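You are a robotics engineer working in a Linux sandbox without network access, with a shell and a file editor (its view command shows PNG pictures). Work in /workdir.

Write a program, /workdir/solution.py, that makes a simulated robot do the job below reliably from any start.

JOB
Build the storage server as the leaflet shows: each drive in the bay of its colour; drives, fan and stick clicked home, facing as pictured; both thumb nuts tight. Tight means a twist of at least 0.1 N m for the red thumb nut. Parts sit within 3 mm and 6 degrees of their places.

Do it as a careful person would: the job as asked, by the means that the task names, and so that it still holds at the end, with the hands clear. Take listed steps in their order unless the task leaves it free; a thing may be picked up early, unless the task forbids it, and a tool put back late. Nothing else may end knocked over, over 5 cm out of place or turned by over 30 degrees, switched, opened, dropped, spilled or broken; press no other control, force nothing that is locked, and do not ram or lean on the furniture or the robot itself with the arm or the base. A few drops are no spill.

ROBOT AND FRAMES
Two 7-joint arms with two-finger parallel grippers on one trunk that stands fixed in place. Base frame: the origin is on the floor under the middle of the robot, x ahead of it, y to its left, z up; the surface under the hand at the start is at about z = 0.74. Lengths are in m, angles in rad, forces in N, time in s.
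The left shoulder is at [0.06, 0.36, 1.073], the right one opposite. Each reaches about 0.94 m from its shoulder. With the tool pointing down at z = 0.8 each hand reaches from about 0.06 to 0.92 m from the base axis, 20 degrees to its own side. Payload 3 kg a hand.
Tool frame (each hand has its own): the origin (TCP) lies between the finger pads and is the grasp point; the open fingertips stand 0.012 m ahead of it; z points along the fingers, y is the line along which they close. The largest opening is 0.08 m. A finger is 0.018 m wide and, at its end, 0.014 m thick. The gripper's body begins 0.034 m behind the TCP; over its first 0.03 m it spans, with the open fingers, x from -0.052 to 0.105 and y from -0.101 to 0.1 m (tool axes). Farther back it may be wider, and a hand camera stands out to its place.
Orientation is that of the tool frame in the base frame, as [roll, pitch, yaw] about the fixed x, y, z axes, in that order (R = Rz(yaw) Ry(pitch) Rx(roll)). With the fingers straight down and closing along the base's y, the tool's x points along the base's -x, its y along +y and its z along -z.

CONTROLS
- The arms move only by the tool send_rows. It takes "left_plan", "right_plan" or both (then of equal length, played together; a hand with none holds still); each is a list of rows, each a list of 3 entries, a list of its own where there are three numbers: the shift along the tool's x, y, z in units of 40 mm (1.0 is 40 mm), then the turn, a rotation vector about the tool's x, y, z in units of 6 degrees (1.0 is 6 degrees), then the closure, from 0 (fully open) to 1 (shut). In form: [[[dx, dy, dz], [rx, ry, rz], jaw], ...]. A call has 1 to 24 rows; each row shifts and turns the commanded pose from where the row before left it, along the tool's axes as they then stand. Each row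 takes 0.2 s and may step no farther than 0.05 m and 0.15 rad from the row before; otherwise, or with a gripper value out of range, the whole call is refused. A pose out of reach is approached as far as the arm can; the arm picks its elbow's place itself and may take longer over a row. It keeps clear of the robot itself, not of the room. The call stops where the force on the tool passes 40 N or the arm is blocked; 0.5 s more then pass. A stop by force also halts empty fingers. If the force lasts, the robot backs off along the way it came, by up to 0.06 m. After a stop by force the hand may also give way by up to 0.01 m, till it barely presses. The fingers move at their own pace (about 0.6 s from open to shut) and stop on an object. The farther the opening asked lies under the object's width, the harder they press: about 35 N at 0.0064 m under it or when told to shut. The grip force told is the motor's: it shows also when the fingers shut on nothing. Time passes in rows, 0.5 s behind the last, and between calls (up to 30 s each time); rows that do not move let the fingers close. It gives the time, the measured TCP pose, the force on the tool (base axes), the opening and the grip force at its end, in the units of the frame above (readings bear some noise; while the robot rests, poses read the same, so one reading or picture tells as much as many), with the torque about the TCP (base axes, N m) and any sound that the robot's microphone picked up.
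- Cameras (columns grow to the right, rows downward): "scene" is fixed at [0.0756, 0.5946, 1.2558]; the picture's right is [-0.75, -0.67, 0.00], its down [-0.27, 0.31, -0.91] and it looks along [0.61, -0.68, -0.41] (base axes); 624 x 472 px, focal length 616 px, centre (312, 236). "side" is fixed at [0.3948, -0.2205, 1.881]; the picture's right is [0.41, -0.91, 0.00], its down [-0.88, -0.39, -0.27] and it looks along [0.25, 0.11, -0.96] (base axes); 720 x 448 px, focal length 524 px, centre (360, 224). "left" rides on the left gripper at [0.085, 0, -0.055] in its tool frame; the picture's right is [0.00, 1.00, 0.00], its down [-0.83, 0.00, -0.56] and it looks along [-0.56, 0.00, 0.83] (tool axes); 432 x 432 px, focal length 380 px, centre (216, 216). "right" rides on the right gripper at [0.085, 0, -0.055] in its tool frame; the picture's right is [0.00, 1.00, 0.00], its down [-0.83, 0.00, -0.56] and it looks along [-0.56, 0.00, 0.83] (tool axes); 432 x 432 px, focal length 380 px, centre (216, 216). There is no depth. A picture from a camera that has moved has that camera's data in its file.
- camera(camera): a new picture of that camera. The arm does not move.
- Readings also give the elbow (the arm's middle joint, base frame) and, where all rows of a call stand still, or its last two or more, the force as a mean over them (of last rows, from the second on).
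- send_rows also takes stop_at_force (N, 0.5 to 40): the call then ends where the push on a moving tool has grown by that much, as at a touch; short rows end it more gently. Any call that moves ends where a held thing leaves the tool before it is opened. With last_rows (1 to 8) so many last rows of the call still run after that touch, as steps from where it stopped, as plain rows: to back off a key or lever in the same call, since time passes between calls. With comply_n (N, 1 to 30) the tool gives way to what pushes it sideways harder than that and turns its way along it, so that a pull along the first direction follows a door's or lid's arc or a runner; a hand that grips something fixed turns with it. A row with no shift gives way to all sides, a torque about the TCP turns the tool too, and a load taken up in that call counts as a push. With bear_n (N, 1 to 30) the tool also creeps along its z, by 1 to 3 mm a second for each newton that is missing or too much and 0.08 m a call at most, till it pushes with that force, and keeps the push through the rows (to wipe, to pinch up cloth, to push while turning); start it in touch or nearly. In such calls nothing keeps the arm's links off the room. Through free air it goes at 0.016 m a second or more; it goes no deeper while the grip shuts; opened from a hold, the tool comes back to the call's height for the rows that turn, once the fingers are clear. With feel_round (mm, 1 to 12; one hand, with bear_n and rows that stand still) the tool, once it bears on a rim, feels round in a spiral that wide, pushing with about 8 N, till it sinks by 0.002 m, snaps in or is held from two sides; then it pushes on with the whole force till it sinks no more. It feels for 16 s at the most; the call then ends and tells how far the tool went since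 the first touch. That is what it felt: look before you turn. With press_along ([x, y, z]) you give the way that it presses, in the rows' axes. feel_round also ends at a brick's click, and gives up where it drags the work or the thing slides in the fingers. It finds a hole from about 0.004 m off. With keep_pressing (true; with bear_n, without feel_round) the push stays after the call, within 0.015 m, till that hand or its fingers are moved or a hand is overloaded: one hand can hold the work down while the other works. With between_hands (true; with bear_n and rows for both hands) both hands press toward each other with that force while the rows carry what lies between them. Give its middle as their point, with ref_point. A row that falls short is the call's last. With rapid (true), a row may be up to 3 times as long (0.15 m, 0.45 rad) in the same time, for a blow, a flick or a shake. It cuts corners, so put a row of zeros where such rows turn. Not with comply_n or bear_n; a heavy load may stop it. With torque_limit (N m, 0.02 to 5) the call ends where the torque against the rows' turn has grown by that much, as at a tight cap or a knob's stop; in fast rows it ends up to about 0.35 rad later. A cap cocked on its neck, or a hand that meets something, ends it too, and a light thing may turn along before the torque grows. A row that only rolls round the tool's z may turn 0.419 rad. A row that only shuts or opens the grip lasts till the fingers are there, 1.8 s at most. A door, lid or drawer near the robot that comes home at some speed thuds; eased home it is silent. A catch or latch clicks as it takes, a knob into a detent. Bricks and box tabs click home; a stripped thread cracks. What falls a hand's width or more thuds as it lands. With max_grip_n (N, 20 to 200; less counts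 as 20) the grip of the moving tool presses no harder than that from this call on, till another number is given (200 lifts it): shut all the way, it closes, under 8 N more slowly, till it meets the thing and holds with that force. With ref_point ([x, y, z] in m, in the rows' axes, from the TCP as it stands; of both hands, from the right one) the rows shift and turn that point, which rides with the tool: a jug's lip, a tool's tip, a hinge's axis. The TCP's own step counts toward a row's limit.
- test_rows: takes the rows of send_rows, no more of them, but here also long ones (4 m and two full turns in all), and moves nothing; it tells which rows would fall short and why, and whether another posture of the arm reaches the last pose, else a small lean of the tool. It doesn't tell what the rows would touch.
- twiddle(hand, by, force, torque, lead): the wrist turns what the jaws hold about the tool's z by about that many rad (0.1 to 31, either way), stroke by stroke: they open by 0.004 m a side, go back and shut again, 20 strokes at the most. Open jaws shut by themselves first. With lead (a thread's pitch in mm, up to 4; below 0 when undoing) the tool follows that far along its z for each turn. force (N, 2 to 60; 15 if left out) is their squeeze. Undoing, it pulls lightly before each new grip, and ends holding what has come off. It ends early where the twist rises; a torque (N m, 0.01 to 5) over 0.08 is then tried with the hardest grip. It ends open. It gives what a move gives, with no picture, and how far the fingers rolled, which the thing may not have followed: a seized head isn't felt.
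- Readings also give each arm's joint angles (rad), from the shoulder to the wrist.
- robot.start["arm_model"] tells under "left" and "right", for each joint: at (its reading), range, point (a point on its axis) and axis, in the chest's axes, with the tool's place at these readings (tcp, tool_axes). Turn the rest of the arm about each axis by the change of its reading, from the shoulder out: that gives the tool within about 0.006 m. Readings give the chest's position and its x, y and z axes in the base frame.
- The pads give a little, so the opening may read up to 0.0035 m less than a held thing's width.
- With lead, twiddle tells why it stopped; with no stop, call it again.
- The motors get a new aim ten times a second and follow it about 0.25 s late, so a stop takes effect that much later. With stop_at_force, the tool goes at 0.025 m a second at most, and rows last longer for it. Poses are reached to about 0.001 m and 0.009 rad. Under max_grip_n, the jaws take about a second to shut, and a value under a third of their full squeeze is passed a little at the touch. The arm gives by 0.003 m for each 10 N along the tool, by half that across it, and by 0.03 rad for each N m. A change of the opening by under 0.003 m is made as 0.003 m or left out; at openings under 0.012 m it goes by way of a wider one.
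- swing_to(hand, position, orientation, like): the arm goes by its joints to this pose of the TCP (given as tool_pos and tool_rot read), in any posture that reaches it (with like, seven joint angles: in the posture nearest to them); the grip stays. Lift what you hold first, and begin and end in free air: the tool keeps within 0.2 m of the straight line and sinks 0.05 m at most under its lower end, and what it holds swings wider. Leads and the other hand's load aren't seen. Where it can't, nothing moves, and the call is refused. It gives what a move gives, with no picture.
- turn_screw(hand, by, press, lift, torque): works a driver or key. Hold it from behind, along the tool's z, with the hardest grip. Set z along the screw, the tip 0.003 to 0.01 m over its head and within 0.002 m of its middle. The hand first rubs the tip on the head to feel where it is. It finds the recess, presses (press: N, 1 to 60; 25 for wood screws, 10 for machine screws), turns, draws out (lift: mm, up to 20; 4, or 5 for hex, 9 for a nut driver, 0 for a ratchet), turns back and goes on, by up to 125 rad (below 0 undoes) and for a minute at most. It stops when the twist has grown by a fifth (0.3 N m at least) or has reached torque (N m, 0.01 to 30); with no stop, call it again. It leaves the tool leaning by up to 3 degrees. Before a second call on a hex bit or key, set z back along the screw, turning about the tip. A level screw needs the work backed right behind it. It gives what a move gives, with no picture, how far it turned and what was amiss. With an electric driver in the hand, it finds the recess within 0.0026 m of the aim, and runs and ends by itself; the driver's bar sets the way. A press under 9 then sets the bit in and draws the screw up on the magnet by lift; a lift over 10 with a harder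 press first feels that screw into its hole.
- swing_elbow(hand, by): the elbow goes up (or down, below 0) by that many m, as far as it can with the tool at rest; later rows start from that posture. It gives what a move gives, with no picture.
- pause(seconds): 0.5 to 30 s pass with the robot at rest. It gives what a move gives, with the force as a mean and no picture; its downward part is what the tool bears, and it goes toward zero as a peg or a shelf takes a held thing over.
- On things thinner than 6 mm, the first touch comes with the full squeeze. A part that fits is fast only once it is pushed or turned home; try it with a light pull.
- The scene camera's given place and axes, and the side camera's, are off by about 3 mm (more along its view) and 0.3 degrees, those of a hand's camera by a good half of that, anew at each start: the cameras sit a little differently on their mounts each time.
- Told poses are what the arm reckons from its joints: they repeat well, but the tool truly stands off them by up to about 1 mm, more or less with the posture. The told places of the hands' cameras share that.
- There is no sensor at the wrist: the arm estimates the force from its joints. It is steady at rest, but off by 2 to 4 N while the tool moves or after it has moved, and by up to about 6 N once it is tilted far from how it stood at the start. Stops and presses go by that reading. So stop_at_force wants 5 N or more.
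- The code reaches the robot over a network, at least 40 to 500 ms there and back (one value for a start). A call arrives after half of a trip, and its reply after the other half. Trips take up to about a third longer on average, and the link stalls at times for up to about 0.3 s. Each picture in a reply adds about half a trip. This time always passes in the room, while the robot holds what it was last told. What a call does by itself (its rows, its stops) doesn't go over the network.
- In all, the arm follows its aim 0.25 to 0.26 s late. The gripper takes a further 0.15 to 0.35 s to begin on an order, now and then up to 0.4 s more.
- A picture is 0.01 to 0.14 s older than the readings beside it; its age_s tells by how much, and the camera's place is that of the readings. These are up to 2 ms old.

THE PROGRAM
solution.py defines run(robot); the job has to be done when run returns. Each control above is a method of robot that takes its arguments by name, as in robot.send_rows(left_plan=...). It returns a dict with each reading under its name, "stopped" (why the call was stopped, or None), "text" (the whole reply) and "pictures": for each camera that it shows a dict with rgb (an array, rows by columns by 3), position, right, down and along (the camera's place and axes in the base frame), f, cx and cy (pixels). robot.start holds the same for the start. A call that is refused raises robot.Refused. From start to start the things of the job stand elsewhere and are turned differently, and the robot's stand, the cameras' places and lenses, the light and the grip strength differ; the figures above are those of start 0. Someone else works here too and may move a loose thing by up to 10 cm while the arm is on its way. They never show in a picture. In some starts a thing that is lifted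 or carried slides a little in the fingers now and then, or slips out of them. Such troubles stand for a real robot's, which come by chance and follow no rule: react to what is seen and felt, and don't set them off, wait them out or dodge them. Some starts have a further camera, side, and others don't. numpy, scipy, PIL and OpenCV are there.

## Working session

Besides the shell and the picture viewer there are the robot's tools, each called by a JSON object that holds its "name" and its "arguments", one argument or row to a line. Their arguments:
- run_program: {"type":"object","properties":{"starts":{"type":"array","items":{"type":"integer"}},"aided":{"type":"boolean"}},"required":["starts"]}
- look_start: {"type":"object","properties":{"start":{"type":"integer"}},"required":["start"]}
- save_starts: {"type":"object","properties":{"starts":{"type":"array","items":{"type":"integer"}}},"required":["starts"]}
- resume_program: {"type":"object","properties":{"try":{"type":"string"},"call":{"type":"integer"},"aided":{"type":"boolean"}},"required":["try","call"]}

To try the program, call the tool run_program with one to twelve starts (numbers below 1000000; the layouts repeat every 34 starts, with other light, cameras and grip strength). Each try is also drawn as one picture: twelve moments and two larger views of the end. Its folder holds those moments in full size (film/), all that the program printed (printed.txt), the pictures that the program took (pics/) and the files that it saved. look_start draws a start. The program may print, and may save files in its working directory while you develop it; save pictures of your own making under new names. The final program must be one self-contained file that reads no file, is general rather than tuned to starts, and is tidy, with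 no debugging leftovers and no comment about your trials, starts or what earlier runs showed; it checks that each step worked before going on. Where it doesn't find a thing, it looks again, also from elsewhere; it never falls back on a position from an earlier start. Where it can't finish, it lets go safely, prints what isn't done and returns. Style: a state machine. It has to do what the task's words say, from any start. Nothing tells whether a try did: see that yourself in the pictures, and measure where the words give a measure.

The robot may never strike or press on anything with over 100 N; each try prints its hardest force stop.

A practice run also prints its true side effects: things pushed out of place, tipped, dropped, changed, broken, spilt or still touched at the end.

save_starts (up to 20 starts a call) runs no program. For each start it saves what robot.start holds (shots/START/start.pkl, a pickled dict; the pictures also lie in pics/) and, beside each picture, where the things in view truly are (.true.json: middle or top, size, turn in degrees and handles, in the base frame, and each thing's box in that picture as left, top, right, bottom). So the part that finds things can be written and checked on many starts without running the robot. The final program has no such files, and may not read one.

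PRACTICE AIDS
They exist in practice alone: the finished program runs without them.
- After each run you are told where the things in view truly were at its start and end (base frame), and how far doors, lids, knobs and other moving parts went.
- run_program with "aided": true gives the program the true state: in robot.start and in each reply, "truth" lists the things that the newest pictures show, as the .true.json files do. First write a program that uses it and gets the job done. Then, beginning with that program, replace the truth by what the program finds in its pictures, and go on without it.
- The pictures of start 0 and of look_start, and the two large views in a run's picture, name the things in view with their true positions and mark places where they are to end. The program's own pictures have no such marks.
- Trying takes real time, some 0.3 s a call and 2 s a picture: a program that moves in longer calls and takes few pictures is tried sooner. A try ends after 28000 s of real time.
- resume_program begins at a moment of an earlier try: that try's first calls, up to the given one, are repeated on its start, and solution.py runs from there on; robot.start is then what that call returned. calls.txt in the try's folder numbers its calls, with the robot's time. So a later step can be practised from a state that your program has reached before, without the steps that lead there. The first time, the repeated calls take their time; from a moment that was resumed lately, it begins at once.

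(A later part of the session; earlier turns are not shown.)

```bash
cd /workdir && cat src/a_geom.py src/b_arm.py
```

```text
"""Builds the storage server as its leaflet shows.

The hands' cameras find each part by fitting a model of it to the pictures. A planner picks the hand, the grip and
the path. A state machine (Build) takes one part after the other to its place, makes it fast and checks that it is."""

import contextlib
import enum
import itertools
from collections import namedtuple

import cv2
import numpy as np
from scipy.ndimage import maximum_filter1d
from scipy.sparse import csr_matrix
from scipy.sparse.csgraph import dijkstra
from scipy.spatial.transform import Rotation

MM = 0.001
DEG = np.pi / 180
X, Y, UP = np.eye(3)
BENCH_Z = 0.74
SIDES = ("left", "right")


# ---------------------------------------------------------------- geometry

def frame(position=(0, 0, 0), rotation=None):
    pose = np.eye(4)
    pose[:3, 3] = position
    if rotation is not None:
        pose[:3, :3] = rotation
    return pose


def shift(x=0.0, y=0.0, z=0.0):
    return frame((x, y, z))


def turn(x=0.0, y=0.0, z=0.0):
    """The pose turned by this rotation vector."""
    return frame(rotation=cv2.Rodrigues(np.array([x, y, z], float))[0])


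def raised(pose, by, way=UP):
    return shift(*by * way / way[2]) @ pose


def inverse(pose):
    return frame(-pose[:3, :3].T @ pose[:3, 3], pose[:3, :3].T)


def place(pose, points):
    return np.asarray(points) @ pose[:3, :3].T + pose[:3, 3]


def unit(vectors):
    return vectors / (np.linalg.norm(vectors, axis=-1, keepdims=True) + 1e-12)


def rotation_vector(pose):
    return Rotation.from_matrix(pose[:3, :3]).as_rotvec()


def twist(step):
    return shift(*step[:3]) @ turn(*step[3:])


def untwist(pose):
    return np.r_[pose[:3, 3], rotation_vector(pose)]


def apart(a, b):
    """Distance and angle between two poses."""
    step = untwist(inverse(a) @ b)
    return np.linalg.norm(step[:3]), np.linalg.norm(step[3:])


def heading(pose):
    return np.arctan2(pose[1, 0], pose[0, 0])


def square(pose):
    """Whether one of the pose's axes is upright."""
    return np.abs(pose[2, :3]).max() > np.cos(4 * DEG)


def wrapped(angle):
    return (angle + np.pi) % (2 * np.pi) - np.pi


class Boxes:
    """Oriented boxes: centres, axes (as columns) and half sizes."""

    def __init__(self, centre=(), axes=(), half=()):
        self.centre = np.reshape(centre, (-1, 3))
        self.axes = np.reshape(axes, (-1, 3, 3))
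        self.half = np.reshape(half, (-1, 3))

    @classmethod
    def spanning(cls, spans):
        """Boxes from their x, y and z spans in mm."""
        spans = np.reshape(spans, (-1, 3, 2)) * MM
        return cls(spans.mean(2), [np.eye(3)] * len(spans), np.ptp(spans, axis=2) / 2)

    @classmethod
    def joined(cls, groups):
        groups = [cls(), *groups]
        return cls(*(np.concatenate([getattr(g, key) for g in groups]) for key in ("centre", "axes", "half")))

    def at(self, pose):
        return Boxes(place(pose, self.centre), pose[:3, :3] @ self.axes, self.half)

    def part(self, index):
        return Boxes(self.centre[index], self.axes[index], self.half[index])

    def grown(self, by):
        return Boxes(self.centre, self.axes, np.maximum(self.half + by, 0.1 * MM))

    def corners(self):
        signs = np.array(list(itertools.product((-1, 1), repeat=3)))
        return self.centre[:, None] + np.einsum("bij,bkj->bki", self.axes, signs * self.half[:, None])

    def distance(self, points):
        """Distance from each point to the nearest box."""
        local = np.einsum("bji,pbj->pbi", self.axes, np.asarray(points)[:, None] - self.centre)
        return np.linalg.norm(np.maximum(np.abs(local) - self.half, 0), axis=2).min(1, initial=1.0)

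    def clear_of(self, pose):
        """Whether the pose's origin lies outside all boxes."""
        return self.distance([pose[:3, 3]])[0] > 0

    def hit(self, eye, rays):
        """After how many of its own lengths each ray from the eye meets a box."""
        start = np.float32(np.einsum("bji,bj->ib", self.axes, eye - self.centre))[..., None]
        slope = 1 / (np.float32(self.axes.transpose(2, 0, 1)) @ np.float32(rays.T) + 1e-12)
        middle, half = -start * slope, np.float32(self.half.T)[..., None] * np.abs(slope)
        enter, leave = (middle - half).max(0), (middle + half).min(0)
        return np.where((enter < leave) & (leave > 0), enter, np.inf).min(0, initial=np.inf)

    def gap(self, other):
        """A lower bound of the distance to other boxes, by separating axes; below 0 they overlap."""
        offset = other.centre[None] - self.centre[:, None]
        radii = np.linalg.norm(self.half, axis=1)[:, None] + np.linalg.norm(other.half, axis=1)
        i, j = np.nonzero(np.linalg.norm(offset, axis=2) - radii < 0.05)
        if not len(i):
            return 0.05
        a, b = self.axes[i].transpose(0, 2, 1), other.axes[j].transpose(0, 2, 1)
        crossed = np.cross(a[:, :, None], b[:, None]).reshape(-1, 9, 3)
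        ways = unit(np.concatenate([a, b, crossed, offset[i, j, None]], axis=1))
        reach = (np.abs(ways @ self.axes[i]) @ self.half[i, :, None]
                 + np.abs(ways @ other.axes[j]) @ other.half[j, :, None])
        gaps = (np.abs(ways @ offset[i, j, :, None]) - reach)[..., 0]
        gaps[np.linalg.norm(ways, axis=2) < 0.5] = -1
        return min(0.05, gaps.max(1).min())


def lowest(boxes):
    return boxes.corners()[..., 2].min()


# ---------------------------------------------------------------- the arms

class Trouble(Exception):
    """A step did not work out."""


DOWN = turn(y=np.pi)
CAMERA = frame((0.085, 0, -0.055), np.transpose([[0, 1, 0], [-0.8267, 0, -0.5627], [-0.5627, 0, 0.8267]]))
FULL_OPENING = 0.08
FINGERTIP = 0.012
WRIST = (0, 0, -0.207)
OUT_OF_REACH = "out of reach"


def finger_boxes(opening):
    inner = opening / 2 / MM
    steps = ((9.3, 14.5, -6, 12), (9.5, 17.3, -9, -6), (10, 19.7, -13, -9),
             (10, 22.6, -18, -13), (10.5, 26.5, -34, -18))
    return Boxes.spanning([[(-half, half), (sign * inner, sign * (inner + thick)), (back, front)]
                           for sign in (-1, 1) for half, thick, back, front in steps])


PALM = Boxes.spanning([[(-22, 22), (-103, 103), (-50, -34)], [(-31, 31), (-103, 103), (-110, -50)],
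                       [(-52, -30), (-16, 16), (-83, -45)], [(78, 108), (-16, 16), (-85, -48)],
                       [(30, 90), (-16, 16), (-100, -68)], [(-44, 44), (-44, 44), (-290, -110)]])


def rod(start, end, radius):
    along = unit(end - start)
    across = unit(np.cross(along, UP + 1e-3))
    axes = np.transpose([along, across, np.cross(along, across)])
    return Boxes((start + end) / 2, axes, [np.linalg.norm(end - start) / 2 + radius, radius, radius])


class Chain:
    """Kinematics of one arm, for many poses at once."""

    def __init__(self, model, chest, side):
        self.rest = np.array(model["at"])
        self.low, self.high = np.transpose(model["range"]) + [[0.08], [-0.08]]
        self.low[3] = 0.75
        self.points = place(chest, model["point"])
        self.axes = unit(np.array(model["axis"])) @ chest[:3, :3].T
        self.tool = chest @ frame(model["tcp"], Rotation.from_matrix(np.transpose(model["tool_axes"])).as_matrix())
        self.sign = 1 if side == "right" else -1

    def forward(self, joints):
        """Tool poses, joint points and joint axes."""
        motion = np.tile(np.eye(4), (len(joints), 1, 1))
        points, axes = [], []
        for point, axis, angle in zip(self.points, self.axes, (joints - self.rest).T):
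            points.append(motion[:, :3, :3] @ point + motion[:, :3, 3])
            axes.append(motion[:, :3, :3] @ axis)
            step = np.tile(np.eye(4), (len(joints), 1, 1))
            step[:, :3, :3] = Rotation.from_rotvec(angle[:, None] * axis).as_matrix()
            step[:, :3, 3] = point - step[:, :3, :3] @ point
            motion = motion @ step
        return motion @ self.tool, np.stack(points, 1), np.stack(axes, 1)

    def bearing(self, pose):
        wrist = place(pose, WRIST) - self.points[0]
        return np.arctan2(wrist[1], wrist[0])

    def split(self, pose):
        """Position, lean from straight down, and spin counted within the last joint's range."""
        axis = np.cross(-UP, pose[:3, 2])
        lean = unit(axis) * np.arctan2(np.linalg.norm(axis), -pose[2, 2])
        middle = self.bearing(pose) + self.sign * np.pi / 4
        spin = middle + wrapped(heading(turn(*-lean) @ pose @ DOWN) - middle)
        return np.r_[pose[:3, 3], lean[:2], spin]

    @staticmethod
    def merge(parts):
        return shift(*parts[:3]) @ turn(*parts[3:5]) @ turn(z=parts[5]) @ DOWN

    def span(self, start, goal):
        """The parts of both poses, such that the tool turns from one to the other the way round that the wrist can."""
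        first, last = self.split(start), self.split(goal)
        if apart(start, goal)[1] < 0.3:
            last[5] = first[5] + wrapped(last[5] - first[5])
        return first, last

    def turning(self, start, goal):
        change = np.subtract(*self.span(start, goal))
        return np.linalg.norm(change[3:5]) + abs(change[5])

    def between(self, start, goal, step):
        """Poses from start to goal, no farther apart than the step."""
        count = int(max(apart(start, goal)[0] / step, self.turning(start, goal) / min(3.5 * step, 0.14))) + 1
        return [self.merge(parts) for parts in np.linspace(*self.span(start, goal), count + 1)[1:]]

    def solve(self, poses):
        """Joint angles with the elbow up, and a strain that is infinite for poses out of reach."""
        goals = np.array(poses)
        bearing = np.array([self.bearing(pose) for pose in poses])
        spin = np.array([self.split(pose)[5] for pose in poses])
        joints = np.tile([0, 0.4, 0, 1.6, 0, 1.0, 0], (len(goals), 1))
        joints[:, 0], joints[:, 6] = self.sign * bearing, self.sign * (bearing - spin)
        for gain in [0.3] * 14 + [0.0] * 6:
            joints = np.clip(joints, self.low, self.high)
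            tools, points, axes = self.forward(joints)
            askew = Rotation.from_matrix(goals[:, :3, :3] @ tools[:, :3, :3].transpose(0, 2, 1)).as_rotvec()
            error = np.c_[goals[:, :3, 3] - tools[:, :3, 3], 0.2 * askew]
            slope = np.concatenate([np.cross(axes, tools[:, None, :3, 3] - points), 0.2 * axes], axis=2)
            pull = -gain * joints * [0, 0, 1, 0, 0.3, 0, 0]
            rest = error - np.einsum("njk,nj->nk", slope, pull)
            solved = np.linalg.solve(slope.transpose(0, 2, 1) @ slope + 2e-4 * np.eye(6), rest[..., None])
            joints = joints + np.clip(pull + (slope @ solved)[..., 0], -0.4, 0.4)
        room = np.minimum(joints - self.low, self.high - joints)
        strain = np.exp(-np.maximum(room, 0) / 0.25).sum(1)
        return joints, np.where(np.linalg.norm(error, axis=1) < 1.5 * MM, strain, np.inf)

    def links(self, joints):
        """Boxes round the upper arm, forearm and wrist, for each set of joint angles."""
        tools, points, _ = self.forward(joints)
        return [Boxes.joined([rod(p[1], p[3], 0.065), rod(p[3], p[4], 0.055), rod(p[4], place(tool, WRIST), 0.045)])
                for tool, p in zip(tools, points)]

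    def wrist_gaps(self, joints, obstacles):
        """How far the wrist and the fork on its inner side stay from the obstacles."""
        _, points, axes = self.forward(joints)
        inward, back = self.sign * axes[:, 5], unit(points[:, 3] - points[:, 4])
        balls = ((-0.01, 0, 0.052), (0.04, 0, 0.052), (0.085, 0, 0.046),
                 (0.08, 0.07, 0.046), (0.06, 0.13, 0.05), (0.01, 0.19, 0.06))
        return np.min([obstacles.distance(points[:, 4] + aside * inward + behind * back) - radius
                       for aside, behind, radius in balls], 0)


class Link:
    """The robot and its newest readings."""

    def __init__(self, robot):
        self.robot = robot
        self.readings = dict(robot.start)
        self.clicked = False

    def call(self, control, **arguments):
        try:
            reply = getattr(self.robot, control)(**arguments)
        except self.robot.Refused as refusal:
            raise Trouble(f"{control} was refused: {refusal}") from refusal
        self.readings.update(reply)
        self.clicked |= "snap" in reply["text"]
        return reply


class Arm:
    """One arm: its readings, its room in space and its plain moves."""

    def __init__(self, link, side):
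        self.link, self.side = link, side
        start = link.readings
        chest = frame(start["chest position"], np.transpose(start["chest axes"]))
        self.chain = Chain(start["arm_model"][side], chest, side)
        self.opening = min(self.gap, FULL_OPENING)
        self.camera_offset, self.cast = None, 1
        self.exact = None
        self.width = 0.0
        self.way_out = UP

    def reading(self, name):
        return np.array(self.link.readings[f"{self.side}_{name}"], float)

    @property
    def pose(self):
        """The tool's pose: as the newest picture tells it, which is the finer measure, until the arm moves."""
        if self.exact is not None:
            return self.exact
        return frame(self.reading("tool_pos"), Rotation.from_euler("xyz", self.reading("tool_rot")).as_matrix())

    @property
    def gap(self):
        return float(self.reading("finger_gap"))

    @property
    def empty(self):
        """Whether the jaws have shut farther than the thing that they held would let them."""
        return self.gap < max(self.width - 4 * MM, 0.4 * self.width)

    @property
    def wandered(self):
        """How far the upper arm has rolled away from the posture with the elbow up, for which paths are planned."""
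        return abs(self.reading("joint angles")[2] - self.chain.solve([self.pose])[0][0, 2])

    def hand(self, opening=None):
        """Boxes round the hand, in the tool frame."""
        return Boxes.joined([PALM, finger_boxes(self.gap if opening is None else opening)])

    def body(self):
        return Boxes.joined([self.hand().at(self.pose), *self.chain.links(self.reading("joint angles")[None])])

    def send(self, steps, **options):
        """Sends steps given in the tool frame, and returns the reply."""
        closure = float(np.clip(1 - self.opening / FULL_OPENING, 0, 1))
        rows = [[(step[:3] / 0.04).tolist(), (step[3:] / (6 * DEG)).tolist(), closure] for step in map(untwist, steps)]
        self.exact = None
        return self.link.call("send_rows", **{f"{self.side}_plan": rows}, **options)

    def follow(self, poses, **options):
        """Runs through the poses, and returns why it was stopped, if it was."""
        steps = [inverse(a) @ b for a, b in zip([self.pose, *poses], poses)]
        for first in range(0, len(steps), 24):
            stopped = self.send(steps[first:first + 24], **options)["stopped"]
            if stopped:
                return stopped
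            if apart(self.pose, poses[:first + 24][-1])[0] > 0.02:
                return OUT_OF_REACH
        return None

    def creep(self, corners, force):
        """Goes slowly from corner to corner, and stops where the push grows by this force."""
        corners = [self.pose, *corners]
        poses = [pose for a, b in zip(corners, corners[1:]) for pose in self.chain.between(a, b, 2 * MM) + [b]]
        return self.follow(poses, stop_at_force=force)

    def straighten(self):
        """Swings into the posture with the elbow up. The hand must be in free air."""
        position, orientation = self.reading("tool_pos").tolist(), self.reading("tool_rot").tolist()
        like = self.chain.solve([self.pose])[0][0].tolist()
        self.exact = None
        self.link.call("swing_to", hand=self.side, position=position, orientation=orientation, like=like)

    def set_opening(self, opening, **options):
        self.opening = opening
        return self.send([np.eye(4)] * 2, **options)
```

```bash
cd /workdir && cat src/g_job.py | head -330
```

```text
# ---------------------------------------------------------------- the job

class State(enum.Enum):
    (SURVEY, CHOOSE, SLIDE, DRAG, PICK, HAND_OVER, CARRY, SET_DOWN, INSERT, REGRIP,
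     PRESS, TAMP, SCREW, CHECK, RECOVER, FINISH, DONE) = range(17)


class Step:
    """A place in the chassis, the things that may go there, and how they are made fast.

    The hand lets go short of the place where it would touch a neighbour. Over that goal lies the mouth of a slot
    that the thing is tucked into, and the thing may stand proud by so much before it is made fast. Where the lid
    would hide the place from the hand's camera, the hand first stops at a lookout. All are in mm."""

    def __init__(self, things, position, fastening, proud, any_way=False, short=0.0, mouth=0.0, lookout=(0, 0, 0)):
        self.things, self.fastening, self.any_way = things, fastening, any_way
        self.seat = shift(*np.multiply(position, MM))
        self.proud, self.short, self.mouth, self.lookout = proud * MM, short * MM, mouth * MM, np.multiply(lookout, MM)
        self.felt, self.done, self.misses, self.pushes = False, False, 0, 0

    def fits(self, grip):
        """A nut is screwed on with the hand along its axis."""
        return self.fastening is not State.SCREW or grip.straight


def leaflet_steps(world):
    lid_top = POST_TOP + LID_THICKNESS
    return [*(Step([drive], (x, 0, DECK), State.PRESS, 18) for drive, x in zip(world.drives, BAYS.values())),
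            Step([world.fan], (FAN_X, 0, DECK), State.PRESS, 0, short=12, mouth=4),
            Step([world.filter], (FILTER_X, 0, DECK), State.TAMP, 12, mouth=18),
            *(Step(world.panels, (0, y, DECK), State.TAMP, 10, mouth=16) for y in (GROOVE_Y, -GROOVE_Y)),
            Step([world.lid], (0, 0, POST_TOP), None, 3, any_way=True),
            *(Step(world.nuts, (x, 0, lid_top), State.SCREW, 5.9, any_way=True) for x in (POST_X, -POST_X)),
            Step([world.stick], (*PORT, DECK), State.PRESS, 6, lookout=(0, -14, 42))]


def station(x, y, lean, yaw=0):
    """The tool's pose from which its camera looks down on the bench."""
    downward = frame(rotation=[[0, -1, 0], [-1, 0, 0], [0, 0, -1]])
    return shift(x, y, BENCH_Z + 0.56) @ turn(z=yaw * DEG) @ turn(y=-lean * DEG) @ downward @ inverse(CAMERA)


STATIONS = [[station(0.57, 0.3, 10), station(0.57, 0.04, 10), station(0.57, -0.2, 10), station(0.6, -0.42, 10, -15)],
            [station(0.78, -0.48, 0, -15), station(0.78, -0.25, 0), station(0.78, 0.0, 0), station(0.78, 0.27, 0)]]
NUT_PITCH = 0.8
TWISTS = ((15, 0.2), (15, 0.2), (40, 0.2), (40, 0.18), (40, 0.16), (40, 0.14), (40, 0.14))
PATIENCE = 80
REPEAT_COST = 0.4
LOOSE_PLAY = (2.5 * MM, 2 * MM, 3 * DEG)


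def moved(before, after):
    distance, angle = apart(before, after)
    return distance > 12 * MM or angle > 12 * DEG


class Build:
    """The state machine. Each state's method does its part and returns the next state."""

    def __init__(self, robot):
        self.link = Link(robot)
        self.world = World(self.link)
        self.planner = Planner(self.world)
        self.steps = leaflet_steps(self.world)
        self.step = self.thing = self.plan = self.tool = None
        self.aligned = self.unsure = False
        self.keep_out = Boxes()
        self.effort = self.surveys = 0

    def run(self):
        state = State.SURVEY
        while state is not State.DONE:
            self.effort += 1
            if self.effort > 2 * PATIENCE:
                state = State.FINISH
            try:
                state = getattr(self, state.name.lower())()
            except Exception as trouble:
                print(f"{state.name}: {trouble}")
                self.effort += 5
                state = State.RECOVER

    # ------------------------------------------------------------ moves

    def travel(self, arm, goal):
        if arm.wandered > (1.2 if self.world.load(arm) else 0.6):
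            self.park(arm)
        self.go(arm, goal)

    def go(self, arm, goal):
        if sum(apart(arm.pose, goal)) > 5 * MM:
            arm.way_out = UP
            poses = self.planner.route(arm, goal)
            stopped = arm.follow(poses) if poses else "no free way"
            if stopped or moved(arm.pose, goal):
                raise Trouble(f"the {arm.side} hand did not arrive: {stopped}")

    def skim(self, thing, goal):
        """Carries the thing close over the others until the tool is over the goal. Returns whether there was a way."""
        arm = thing.carrier
        route = self.planner.low_route(thing, held(thing), arm.pose, goal)
        ways = ([raised(pose, extra) for pose in route.poses] for extra in (0, 0.015, 0.04))
        poses = next((way for way in ways if self.planner.room(arm, way) > 2 * MM), None)
        if not poses:
            return False
        poses, arm.way_out = [arm.pose, *arm.chain.between(arm.pose, poses[0], 0.012), *poses[1:]], UP
        summit = len(poses) - int(np.argmax([round(pose[2, 3], 4) for pose in poses[::-1]]))
        stopped = arm.follow(poses[1:summit]) or arm.follow(poses[summit:], stop_at_force=12)
        self.feel_load(arm)
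        if stopped:
            raise Trouble(f"the {arm.side} hand did not get through: {stopped}")
        return True

    def park(self, arm):
        goal = shift(0.45, -0.5 * arm.chain.sign, BENCH_Z + 0.38) @ DOWN
        if moved(arm.pose, goal):
            self.go(arm, goal)
        if arm.wandered > 0.3:
            arm.straighten()

    def rise(self, arm):
        """Lifts the hand over the things the way it came, gently at first."""
        height = above(arm.pose, self.planner.riding(arm))[2, 3] - arm.pose[2, 3]
        if height > 5 * MM:
            clear, top = (raised(arm.pose, by, arm.way_out) for by in (min(0.04, height), height))
            stopped = arm.follow(arm.chain.between(arm.pose, clear, 0.006) + arm.chain.between(clear, top, 0.02))
            self.feel_load(arm)
            if stopped and stopped != OUT_OF_REACH:
                raise Trouble(f"the {arm.side} hand could not rise: {stopped}")

    def descend(self, arm, goal, force=8, step=0.012, up=UP):
        """Goes over the goal and down to it, stopping at a touch. Returns the height that is left."""
        over, arm.way_out = raised(goal, arm.pose[2, 3] - goal[2, 3], up), up
        arm.follow(arm.chain.between(arm.pose, over, 0.012) + [over] + arm.chain.between(over, goal, step),
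                   stop_at_force=force)
        self.feel_load(arm)
        return arm.pose[2, 3] - goal[2, 3]

    def come_down(self, arm, goal, force=8, up=UP):
        if self.descend(arm, goal, force, up=up) > 3 * MM:
            raise Trouble(f"the {arm.side} hand met something on its way down")

    def withdraw(self, arm):
        """Draws a hand back along its fingers, slowly at first, until it is clear of what the other one holds."""
        load = self.world.load(self.world.other(arm))
        for _ in range(3):
            if load and arm.hand().at(arm.pose).gap(load.solid) < 15 * MM:
                arm.follow([arm.pose @ shift(z=-back * MM) for back in (*range(3, 40, 3), 50, 65, 80)])

    def feel_load(self, arm):
        load = self.world.load(arm)
        if load and arm.empty:
            raise Trouble(f"the {load.name} slipped out")

    def reach_for(self, thing, arm, grip):
        """Brings the open hand down round the thing and shuts it. Returns False if the thing had moved."""
        world, planned = self.world, thing.pose
        grip.cost += REPEAT_COST
        self.park(world.other(arm))
        obstacles = world.solids(thing, world.bench, world.rack)
        arm.opening = grip.release
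        for opening in np.clip(grip.width + np.array([12, 20]) * MM, grip.release, FULL_OPENING):
            hand = arm.hand(opening).at(planned @ grip.approach)
            if not grip.roll and hand.gap(obstacles) > 4 * MM and lowest(hand) > BENCH_Z - MM:
                arm.opening = opening
        self.travel(arm, above(planned @ grip.approach, arm.hand()))
        for lift in (0.04, 0.0):
            view = world.picture(arm)
            if view.frames(view.project((thing.pose @ grip.pose)[:3, 3])[0], 30):
                if not world.locate(thing, [view]) or moved(planned, thing.pose):
                    self.rise(arm)
                    return False
            if grip.snug and not lift:
                self.straddle(thing, arm, thing.pose @ grip.pose)
            else:
                up = grip.way_out(thing.pose)
                self.come_down(arm, shift(*lift * up) @ thing.pose @ grip.approach, 10, up)
        self.take(thing, arm, grip)
        return True

    def straddle(self, thing, arm, tool):
        """Gets the jaws round a thing as wide as their opening.

        With the hand rolled a little, one finger feels the thing's top. The other, beside it, shoves it into line."""
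        up = max(np.r_[thing.pose[:3, :3].T, -thing.pose[:3, :3].T], key=lambda axis: axis[2])
        obstacles = self.world.solids(thing, self.world.bench)
        side = max((1, -1),
                   key=lambda side: thing.solid.at(shift(*0.004 * up - 0.012 * side * tool[:3, 1])).gap(obstacles))
        across = side * tool[:3, 1]
        tip = min(place(tool, [(x, side * FULL_OPENING / 2, FINGERTIP) for x in (-9 * MM, 9 * MM)]),
                  key=lambda point: point @ up)
        depth = ((thing.solid.corners() - tip) @ up).max() / MM

        def pose(out, under, roll=1.5):
            point = tip + (out * across + (depth - under) * up) * MM
            return shift(*point) @ turn(*roll * DEG * np.cross(up, across)) @ shift(*-tip) @ tool

        def under():
            return depth - (place(arm.pose @ inverse(tool), tip) - tip) @ up / MM

        self.come_down(arm, pose(2.5, -4))
        self.descend(arm, pose(2.5, 7), 5, 1 * MM)
        touch = under()
        for start, end in ((2.5, -4), (-4, -6), (-6, -8), (-8, -10)):
            path = [pose(start, touch - 1), pose(end, touch - 1), pose(end - 0.5, touch + 1), pose(end - 0.5, depth, 0)]
            stopped = arm.creep(path, 34)
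            if under() > touch + min(4, 0.45 * depth):
                break
            if not stopped:
                arm.send([inverse(path[-1]) @ path[-2]])

    def tuck(self, thing, goal, step):
        """Lowers a long thing into its slot.

        One corner goes in first and finds the slot's end, then the rest swings down.
        Of a panel it is the corner under the hand, whose place is known best."""
        arm, tool, mouth = thing.carrier, inverse(thing.local), step.mouth
        half = thing.shape.solid.half[0] * [1, 1, 0]
        corner = np.sign(tool[:3, 3]) * half * (half == half.max()) * (1 if thing in self.world.panels else -1)
        along, across = unit(corner), unit(np.cross(UP, corner))

        def pose(inside, height, aside=0, tilt=8.3 * DEG):
            point = corner + (aside * across - inside * along) * MM + height * UP
            return goal @ shift(*point) @ turn(*tilt * across) @ shift(*-corner) @ tool

        slack = 1.5 * (step.misses % 3)
        sway, beyond = 0.012 * half.max() / MM + slack / 3, 0.7 + 0.013 * half.max() / MM + slack
        path = [pose(4 + slack, mouth + under * MM, side * sway)
                for under, side in ((3, 0), (0, 0), (-1.5, 1), (-3, -1), (-5, 1), (-9, 0))]
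        arm.creep(path + [pose(-beyond, mouth - 9 * MM), pose(-beyond, max(mouth - 12 * MM, 0), tilt=0)], 20)

    def probe(self, arm, goal, step):
        """Tries for the opening at points round the goal, and returns the last aim.

        The hand lifts in between, for rubbing would tip the thing."""
        aim = goal
        for angle in np.array([180, 0, 270, 90]) + 45 * (step.misses % 2):
            if arm.pose[2, 3] - goal[2, 3] > step.proud:
                aim = shift(*place(turn(z=angle * DEG), X * (1.7 + 0.4 * min(step.misses, 3)) * MM)) @ goal
                arm.follow([raised(arm.pose, by * MM) for by in (2, 5)])
                self.descend(arm, raised(aim, -3 * MM), 9, 1.2 * MM)
        return aim

    def take(self, thing, arm, grip):
        arm.set_opening(max(grip.width - 8 * MM, 0))
        if not -min(4 * MM, 0.6 * grip.width) < arm.gap - grip.width < 2.5 * MM + 0.012 * abs(grip.roll):
            arm.set_opening(min(max(arm.gap, grip.width) + 10 * MM, FULL_OPENING))
            raise Trouble(f"the {arm.side} hand missed the {thing.name}")
        arm.width = grip.width
        miss = (inverse(arm.pose) @ thing.pose @ grip.approach)[:3, 3] * [1, 0, 1]
        askew = thing.fallen and not thing.poise and not square(thing.pose)
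        thing.play = LOOSE_PLAY if askew else (1.2 * MM, 0.1 * MM, 0.4 * DEG + min(thing.shape.lean, DEG))
        thing.carrier, thing.local = arm, shift(*miss) @ inverse(grip.pose)

    def let_go(self, arm):
        thing = self.world.load(arm)
        thing.put(thing.pose)
        arm.set_opening(loose(arm.width))

    def over_top(self, thing, arm, grip, height):
        """Brings the shut fingertips this high over the thing's top."""
        self.park(self.world.other(arm))
        arm.opening = 0.0
        self.travel(arm, above(thing.pose @ grip.pose, arm.hand()))
        self.descend(arm, raised(thing.pose @ grip.pose, height), up=grip.way_out(thing.pose))

    def over_seated(self, thing):
        """Gets ready to press on a thing in the chassis. Returns the arm and its pose on the seated thing."""
        self.step.pushes += 1
        holds = self.planner.holds(thing, raised(thing.pose, 2 * MM), self.planner.every_hold(thing.presses))
        if not holds:
            raise Trouble(f"no way to press the {thing.name}")
        _, arm, grip = holds[0]
        self.over_top(thing, arm, grip, self.step.short + 6 * MM)
        return arm, thing.pose @ grip.pose

    def find_chassis(self, views):
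        """Measures the chassis anew. If its edges are in sight but not where they were, it has to be looked for."""
        self.unsure = 0 < self.world.refine(self.world.chassis, views) <= FAIR_SHARE
        if self.unsure:
            raise Trouble("the chassis has moved")

    def seat(self, thing):
        """Takes the thing to be in the place of this step, whichever way round it was put there."""
        seats = [self.world.chassis.pose @ self.step.seat @ spin for spin in thing.alike]
        thing.put(min(seats, key=lambda seat: sum(apart(seat, thing.pose))), self.world.chassis)

    def errands(self):
        """The things that may be moved now, each with its step.

        They are nuts that lie in the server's way, and any drive or else the next part on the leaflet."""
        world, steps = self.world, [step for step in self.steps if not step.done]
        drive_steps = [step for step in steps if step.things[0] in world.drives]
        steps = sorted(drive_steps, key=lambda step: not step.things[0].fallen) or steps[:1]
        errands = [] if world.lid.carrier else [(nut, None) for nut in self.planner.stranded(self.keep_out)]
        for step in steps:
            seat = world.chassis.pose @ step.seat
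            loose_things = [thing for thing in step.things if thing.carrier is None]
            errands += [(thing, step) for thing in sorted(loose_things, key=lambda thing: apart(thing.pose, seat)[0])]
        return errands

    def arrange(self, thing, step):
        """Plans how the thing gets to the step's place or, with no step, out of the way.

        Returns the state that begins it, if there is a way."""
        planner, arm = self.planner, thing.carrier
        self.thing, self.step = thing, step
        goals = []
        if step:
            spins = thing.alike if step.any_way or thing.fallen and thing is self.world.stick else thing.alike[:1]
            goals = [raised(self.world.chassis.pose @ step.seat @ spin, step.short) for spin in spins]

        def plan_from(starts):
            return planner.best_carry(thing, starts, goals, step, self.keep_out)

        self.plan = plan_from([held(thing)] if arm else planner.grasps(thing))
        if self.plan:
            return State.PICK if not arm else State.HAND_OVER if self.plan.second else State.CARRY
        if arm:
            return self.put_back(thing)
        self.plan = planner.haul(thing, plan_from)
        return self.plan and State.DRAG

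    def put_back(self, thing):
        """A held thing that can't go on returns to where it was taken or to a free place, to be taken another way."""
        self.effort += 5
        planner, starts = self.planner, [held(thing)]
        self.plan = planner.direct(thing, starts, [thing.origin]) or planner.righting(thing, starts, self.keep_out)
```

```bash
cd /workdir && cat src/g_job.py | tail -n +331
```

```text
        if not self.plan:
            raise Trouble(f"no way to move the {thing.name}")
        return State.CARRY

    # ------------------------------------------------------------ states

    def survey(self):
        """Looks over the bench, and again from other places while something is missing."""
        world, views = self.world, []
        aside = (0, 0.05, -0.05)[self.surveys % 3]
        self.surveys += 1
        for stations in STATIONS:
            for pose in stations:
                arm = world.arms[int(pose[1, 3] < -0.1)]
                if not world.load(arm):
                    self.park(world.other(arm))
                    arm.opening = 0.05 if arm.camera_offset is None else FULL_OPENING
                    self.travel(arm, shift(0, aside, -abs(aside)) @ pose)
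                    views.append(world.picture(arm))
            world.chassis.lost, self.unsure = world.chassis.lost or self.unsure, False
            missing = [thing.name for thing in world.things if thing.lost and not world.locate(thing, views)]
            if not missing:
                return State.CHOOSE
        raise Trouble(f"not found: {', '.join(missing)}")

    def choose(self):
        """Decides what is to be moved next."""
        world, planner = self.world, self.planner
        if any(map(world.load, world.arms)):
            if self.effort > PATIENCE:
                return self.put_back(self.thing)
            return State.SURVEY if self.unsure else self.arrange(self.thing, self.step)
        if self.effort > PATIENCE:
            return State.FINISH
        if self.unsure or any(thing.lost for thing in world.things):
            return State.SURVEY
        distance, angle = apart(world.chassis.pose, planner.stand())
        if not self.aligned and distance < 15 * MM and angle < 5 * DEG:
            self.aligned, self.effort = True, 0
        if self.aligned:
            self.keep_out, errands = SERVER.at(world.chassis.pose), self.errands()
        else:
            self.plan, blockers, swept = planner.slide_path()
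            self.keep_out = Boxes.joined([SERVER.at(planner.stand()), swept])
            errands = [(thing, None) for thing in blockers]
        if not errands:
            return State.FINISH if self.aligned else State.SLIDE
        for thing, step in errands:
            state = self.arrange(thing, step)
            if state:
                return state
        self.thing.lost = True
        raise Trouble(f"no way to take the {self.thing.name}")

    def drag(self):
        """Slides a thing that can't be gripped where it lies to a better place, under the shut fingertips."""
        (_, arm, grip), way = self.plan
        self.effort += 8
        self.over_top(self.thing, arm, grip, 6 * MM)
        arm.creep([raised(arm.pose, -0.014)], 6)
        pressing = raised(arm.pose, -3 * MM)
        arm.follow([pressing, *arm.chain.between(pressing, shift(*way) @ pressing, 5 * MM)], stop_at_force=25)
        self.thing.put(shift(*(arm.pose - pressing)[:2, 3]) @ self.thing.pose)
        self.rise(arm)
        self.world.locate(self.thing, [self.world.picture(arm)])
        return State.CHOOSE

    def slide(self):
        """Slides the chassis toward its stand, holding it by a bay and taking some of its weight."""
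        chassis = self.world.chassis
        (_, arm, grip), poses = self.planner.slide_hold(self.plan)
        if self.reach_for(chassis, arm, grip):
            steps = [inverse(a @ grip.pose) @ b @ grip.pose for a, b in zip(poses, poses[1:])]
            stopped = arm.follow(list(itertools.accumulate(steps, np.matmul, initial=raised(arm.pose, 4 * MM))))
            self.let_go(arm)
            self.rise(arm)
            self.world.locate(chassis, [self.world.picture(arm)])
            if stopped:
                raise Trouble(f"the chassis stuck: {stopped}")
        return State.CHOOSE

    def pick(self):
        """Takes the thing and tries it with a light pull.

        One that holds fast in its place has clicked or is on its thread.
        A fan that was pressed all the way down and still comes out has the wrong edge on top."""
        thing, step, (_, arm, grip) = self.thing, self.step, self.plan.first
        if not self.reach_for(thing, arm, grip):
            return State.CHOOSE
        thing.origin, start = thing.pose, arm.pose
        may_hold = step and step.fastening in (State.PRESS, State.SCREW)
        in_place = may_hold and apart(thing.pose, self.world.chassis.pose @ step.seat)[0] < 6 * MM
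        arm.way_out = arm.way_out if grip.along_fingers else UP
        fast = arm.creep([raised(start, LIFT, arm.way_out)], 9 if in_place else 25)
        self.feel_load(arm)
        if thing.fallen and thing in self.world.panels:
            return self.missed()
        if not fast and in_place and step.pushes and thing is self.world.fan:
            thing.local = thing.local @ FAN_TURNS[1]
            return State.CHOOSE
        if not fast:
            return State.HAND_OVER if self.plan.second else State.CARRY
        self.descend(arm, start)
        if in_place and step.fastening is State.SCREW:
            return State.SCREW
        self.let_go(arm)
        self.rise(arm)
        if not in_place:
            raise Trouble(f"the {thing.name} is stuck")
        step.felt = True
        self.seat(thing)
        return State.CHECK

    def hand_over(self):
        world, thing = self.world, self.thing
        giver, (_, taker, grip) = thing.carrier, self.plan.second
        self.rise(giver)
        self.travel(giver, self.plan.meeting @ inverse(thing.local))
        world.gauge(thing, [world.picture(giver)])
        taker.opening = min(grip.width + 12 * MM, FULL_OPENING)
        self.travel(taker, thing.pose @ grip.pose @ shift(z=-0.06))
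        view = world.picture(taker)
        spread = [2 * MM] * 3 + [1 * DEG] * 3
        seen, _ = fit(thing.shape, thing.pose, [view], Boxes(), thing.shape.middle(thing.pose), spread)
        if taker.follow(taker.chain.between(taker.pose, seen @ grip.pose @ shift(z=-0.04), 0.012)
                        + [seen @ grip.pose @ shift(z=z) for z in np.linspace(-0.04, 0, 5)], stop_at_force=8):
            raise Trouble("the hands met at the handover")
        thing.put(seen, giver)
        self.take(thing, taker, grip)
        giver.set_opening(loose(giver.width))
        self.withdraw(giver)
        self.feel_load(taker)
        world.gauge(thing, [world.picture(taker)])
        self.park(giver)
        return State.CHOOSE

    def carry(self):
        """Brings the thing just over its goal and measures both.

        Panels, whose tilt in the fingers can't be seen, go high over the other things."""
        world, thing, step = self.world, self.thing, self.plan.final and self.step
        arm, chassis, goal = thing.carrier, world.chassis, self.plan.goal
        seat, planned = inverse(chassis.pose) @ goal, goal @ inverse(thing.local)
        entry = self.planner.entry(thing, goal)
        self.park(world.other(arm))
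        lookout = chassis.pose[:3, :3] @ step.lookout if step else np.zeros(3)
        if thing in world.panels or not self.skim(thing, shift(*lookout) @ raised(planned, entry)):
            self.rise(arm)
            over = above(shift(*lookout) @ planned, self.planner.riding(arm))
            if not self.planner.route(arm, over):
                return self.put_back(thing)
            self.travel(arm, over)
        for near in (False, True):
            views = [world.picture(arm)]
            self.feel_load(arm)
            world.gauge(thing, views)
            if step and thing is not world.lid and not (near and lookout.any()):
                self.find_chassis(views)
                goal = chassis.pose @ seat
            self.tool = goal @ inverse(thing.local)
            if moved(planned, self.tool):
                self.rise(arm)
                return State.CHOOSE
            if not near and self.descend(arm, raised(self.tool, entry)) > 3 * MM:
                return self.missed()
        return State.INSERT if step else State.SET_DOWN

    def missed(self):
        """The held thing met something too early."""
        self.thing.play = LOOSE_PLAY
        if self.step:
            self.step.misses += 1
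            if self.thing in self.world.panels:
                return State.REGRIP
        raise Trouble(f"the {self.thing.name} did not reach its place")

    def set_down(self):
        arm = self.thing.carrier
        self.descend(arm, raised(self.tool, -3 * MM), 9, 2 * MM)
        self.let_go(arm)
        self.thing.fallen |= not square(self.thing.pose)
        self.rise(arm)
        self.world.locate(self.thing, [self.world.picture(arm)])
        return State.CHOOSE

    def insert(self):
        """Lowers the thing into its place, feeling for the opening if it has to. A nut always feels for its stud."""
        thing, step, arm, tool = self.thing, self.step, self.thing.carrier, self.tool
        self.link.clicked, step.pushes = False, 0
        if step.mouth:
            self.tuck(thing, tool @ thing.local, step)
        self.descend(arm, raised(tool, -3 * MM), 9, (1.2 if thing is self.world.stick else 2) * MM)
        if thing is self.world.stick:
            tool = self.probe(arm, tool, step)
        elif step.fastening is State.SCREW or arm.pose[2, 3] - tool[2, 3] > step.proud and not step.mouth:
            arm.send([np.eye(4)] * 2, bear_n=8, feel_round=5, press_along=(-UP @ arm.pose[:3, :3]).tolist())
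            self.feel_load(arm)
        left = arm.pose[2, 3] - tool[2, 3]
        pushed = step.fastening is State.PRESS and not step.short and not self.link.clicked
        if left > step.proud or pushed and left < MM:
            return self.missed()
        if step.fastening is State.SCREW:
            return State.SCREW
        if pushed:
            self.descend(arm, raised(tool, -10 * MM), 34, 1 * MM)
        step.felt = step.fastening is State.PRESS and self.link.clicked
        self.let_go(arm)
        self.seat(thing)
        self.rise(arm)
        return step.fastening if step.fastening and not step.felt else State.CHECK

    def regrip(self):
        """Stands a panel, which may have slid in the fingers, on the deck beside its groove and takes it anew."""
        thing, arm = self.thing, self.thing.carrier
        grip = min(thing.grips, key=lambda grip: sum(apart(grip.pose, inverse(thing.local))))
        self.effort += 5
        self.rise(arm)
        stand = self.plan.goal @ shift(y=9 * MM * np.sign(self.step.seat[1, 3]))
        self.descend(arm, raised(stand @ grip.pose, 0.03))
        self.descend(arm, raised(stand @ grip.pose, -4 * MM), 14, 2 * MM)
        self.let_go(arm)
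        thing.put(stand)
        arm.follow([raised(arm.pose, 6 * MM)])
        self.descend(arm, stand @ grip.pose)
        self.take(thing, arm, grip)
        self.rise(arm)
        return State.CHOOSE if self.effort > PATIENCE else State.CARRY

    def press(self):
        """Presses the thing down with the shut fingertips, ever more firmly, until it snaps home."""
        arm, goal = self.over_seated(self.thing)
        for force, pace in ((34, 1 * MM), (40, 2 * MM)):
            if not self.link.clicked:
                self.descend(arm, raised(goal, -16 * MM), force, pace)
        self.rise(arm)
        self.step.felt = self.link.clicked
        return State.CHECK

    def tamp(self):
        """Presses lightly on the thing's top and feels that it is where it should be."""
        arm, goal = self.over_seated(self.thing)
        self.step.felt = abs(self.descend(arm, raised(goal, -6 * MM), 14, 1.5 * MM) - 6 * MM) < 2.5 * MM
        self.rise(arm)
        return State.CHECK

    def screw(self):
        """Runs the nut down its stud until the twist rises."""
        arm = self.thing.carrier
        self.seat(self.thing)
        arm.exact, arm.opening = None, 0.03
        for squeeze, torque in TWISTS:
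            reply = self.link.call("twiddle", hand=arm.side, by=20, force=squeeze, torque=torque, lead=NUT_PITCH)
            why = reply["text"].partition("stopped:")[2]
            if why:
                break
        self.step.felt = "torque asked" in why
        self.rise(arm)
        return State.CHECK

    def check(self):
        """The step is done if the thing was felt to go home and isn't seen elsewhere.

        Otherwise the thing is pressed again, or counts as loose."""
        world, thing, step = self.world, self.thing, self.step
        arm = min(world.arms, key=lambda arm: apart(arm.pose, thing.pose)[0])
        views = [world.picture(arm)]
        if step.fastening:
            world.refine(world.chassis, views)
        seat = thing.pose
        thing.fallen, thing.origin = bool(step.fastening) and not step.felt, seat
        seen = thing not in world.panels and world.locate(thing, views)
        step.felt |= seen and not step.fastening
        in_place = not seen or apart(seat, thing.pose)[0] < step.short + 9 * MM and thing.pose[2, 2] > np.cos(7 * DEG)
        if in_place and (step.felt or step.fastening in (State.PRESS, State.TAMP) and step.pushes < 2):
            thing.put(seat, world.chassis)
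            if not step.felt:
                return step.fastening
            if thing is world.lid:
                world.merge_lid()
            step.done, self.effort = True, 0
            return State.CHOOSE
        thing.carrier, thing.local, step.felt = None, thing.pose, False
        raise Trouble(f"the {thing.name} is not home")

    def recover(self):
        """Frees the hands. A thing that slipped out has to be found again."""
        world = self.world
        for arm in world.arms:
            load = world.load(arm)
            if load and (arm.empty or load is world.chassis):
                self.let_go(arm)
                load.lost, load.fallen = True, load is not world.chassis
                load.seat = self.step and self.step.seat
            self.withdraw(arm)
            self.rise(arm)
        unchecked = self.step and not self.step.done and self.thing.carrier is world.chassis
        return State.CHECK if unchecked else State.CHOOSE

    def finish(self):
        """Sets down whatever is still held, clears the hands and tells what is left undone."""
        for arm in self.world.arms:
                if self.world.load(arm):
                    self.descend(arm, raised(arm.pose, BENCH_Z - lowest(self.planner.riding(arm).at(arm.pose))), 15)
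                    self.let_go(arm)
                self.rise(arm)
                self.park(arm)
        undone = [step.things[0].name for step in self.steps if not step.done]
        print(f"Not done: {', '.join(undone)}" if undone else "The server is built.")
        return State.DONE


def run(robot):
    Build(robot).run()
```

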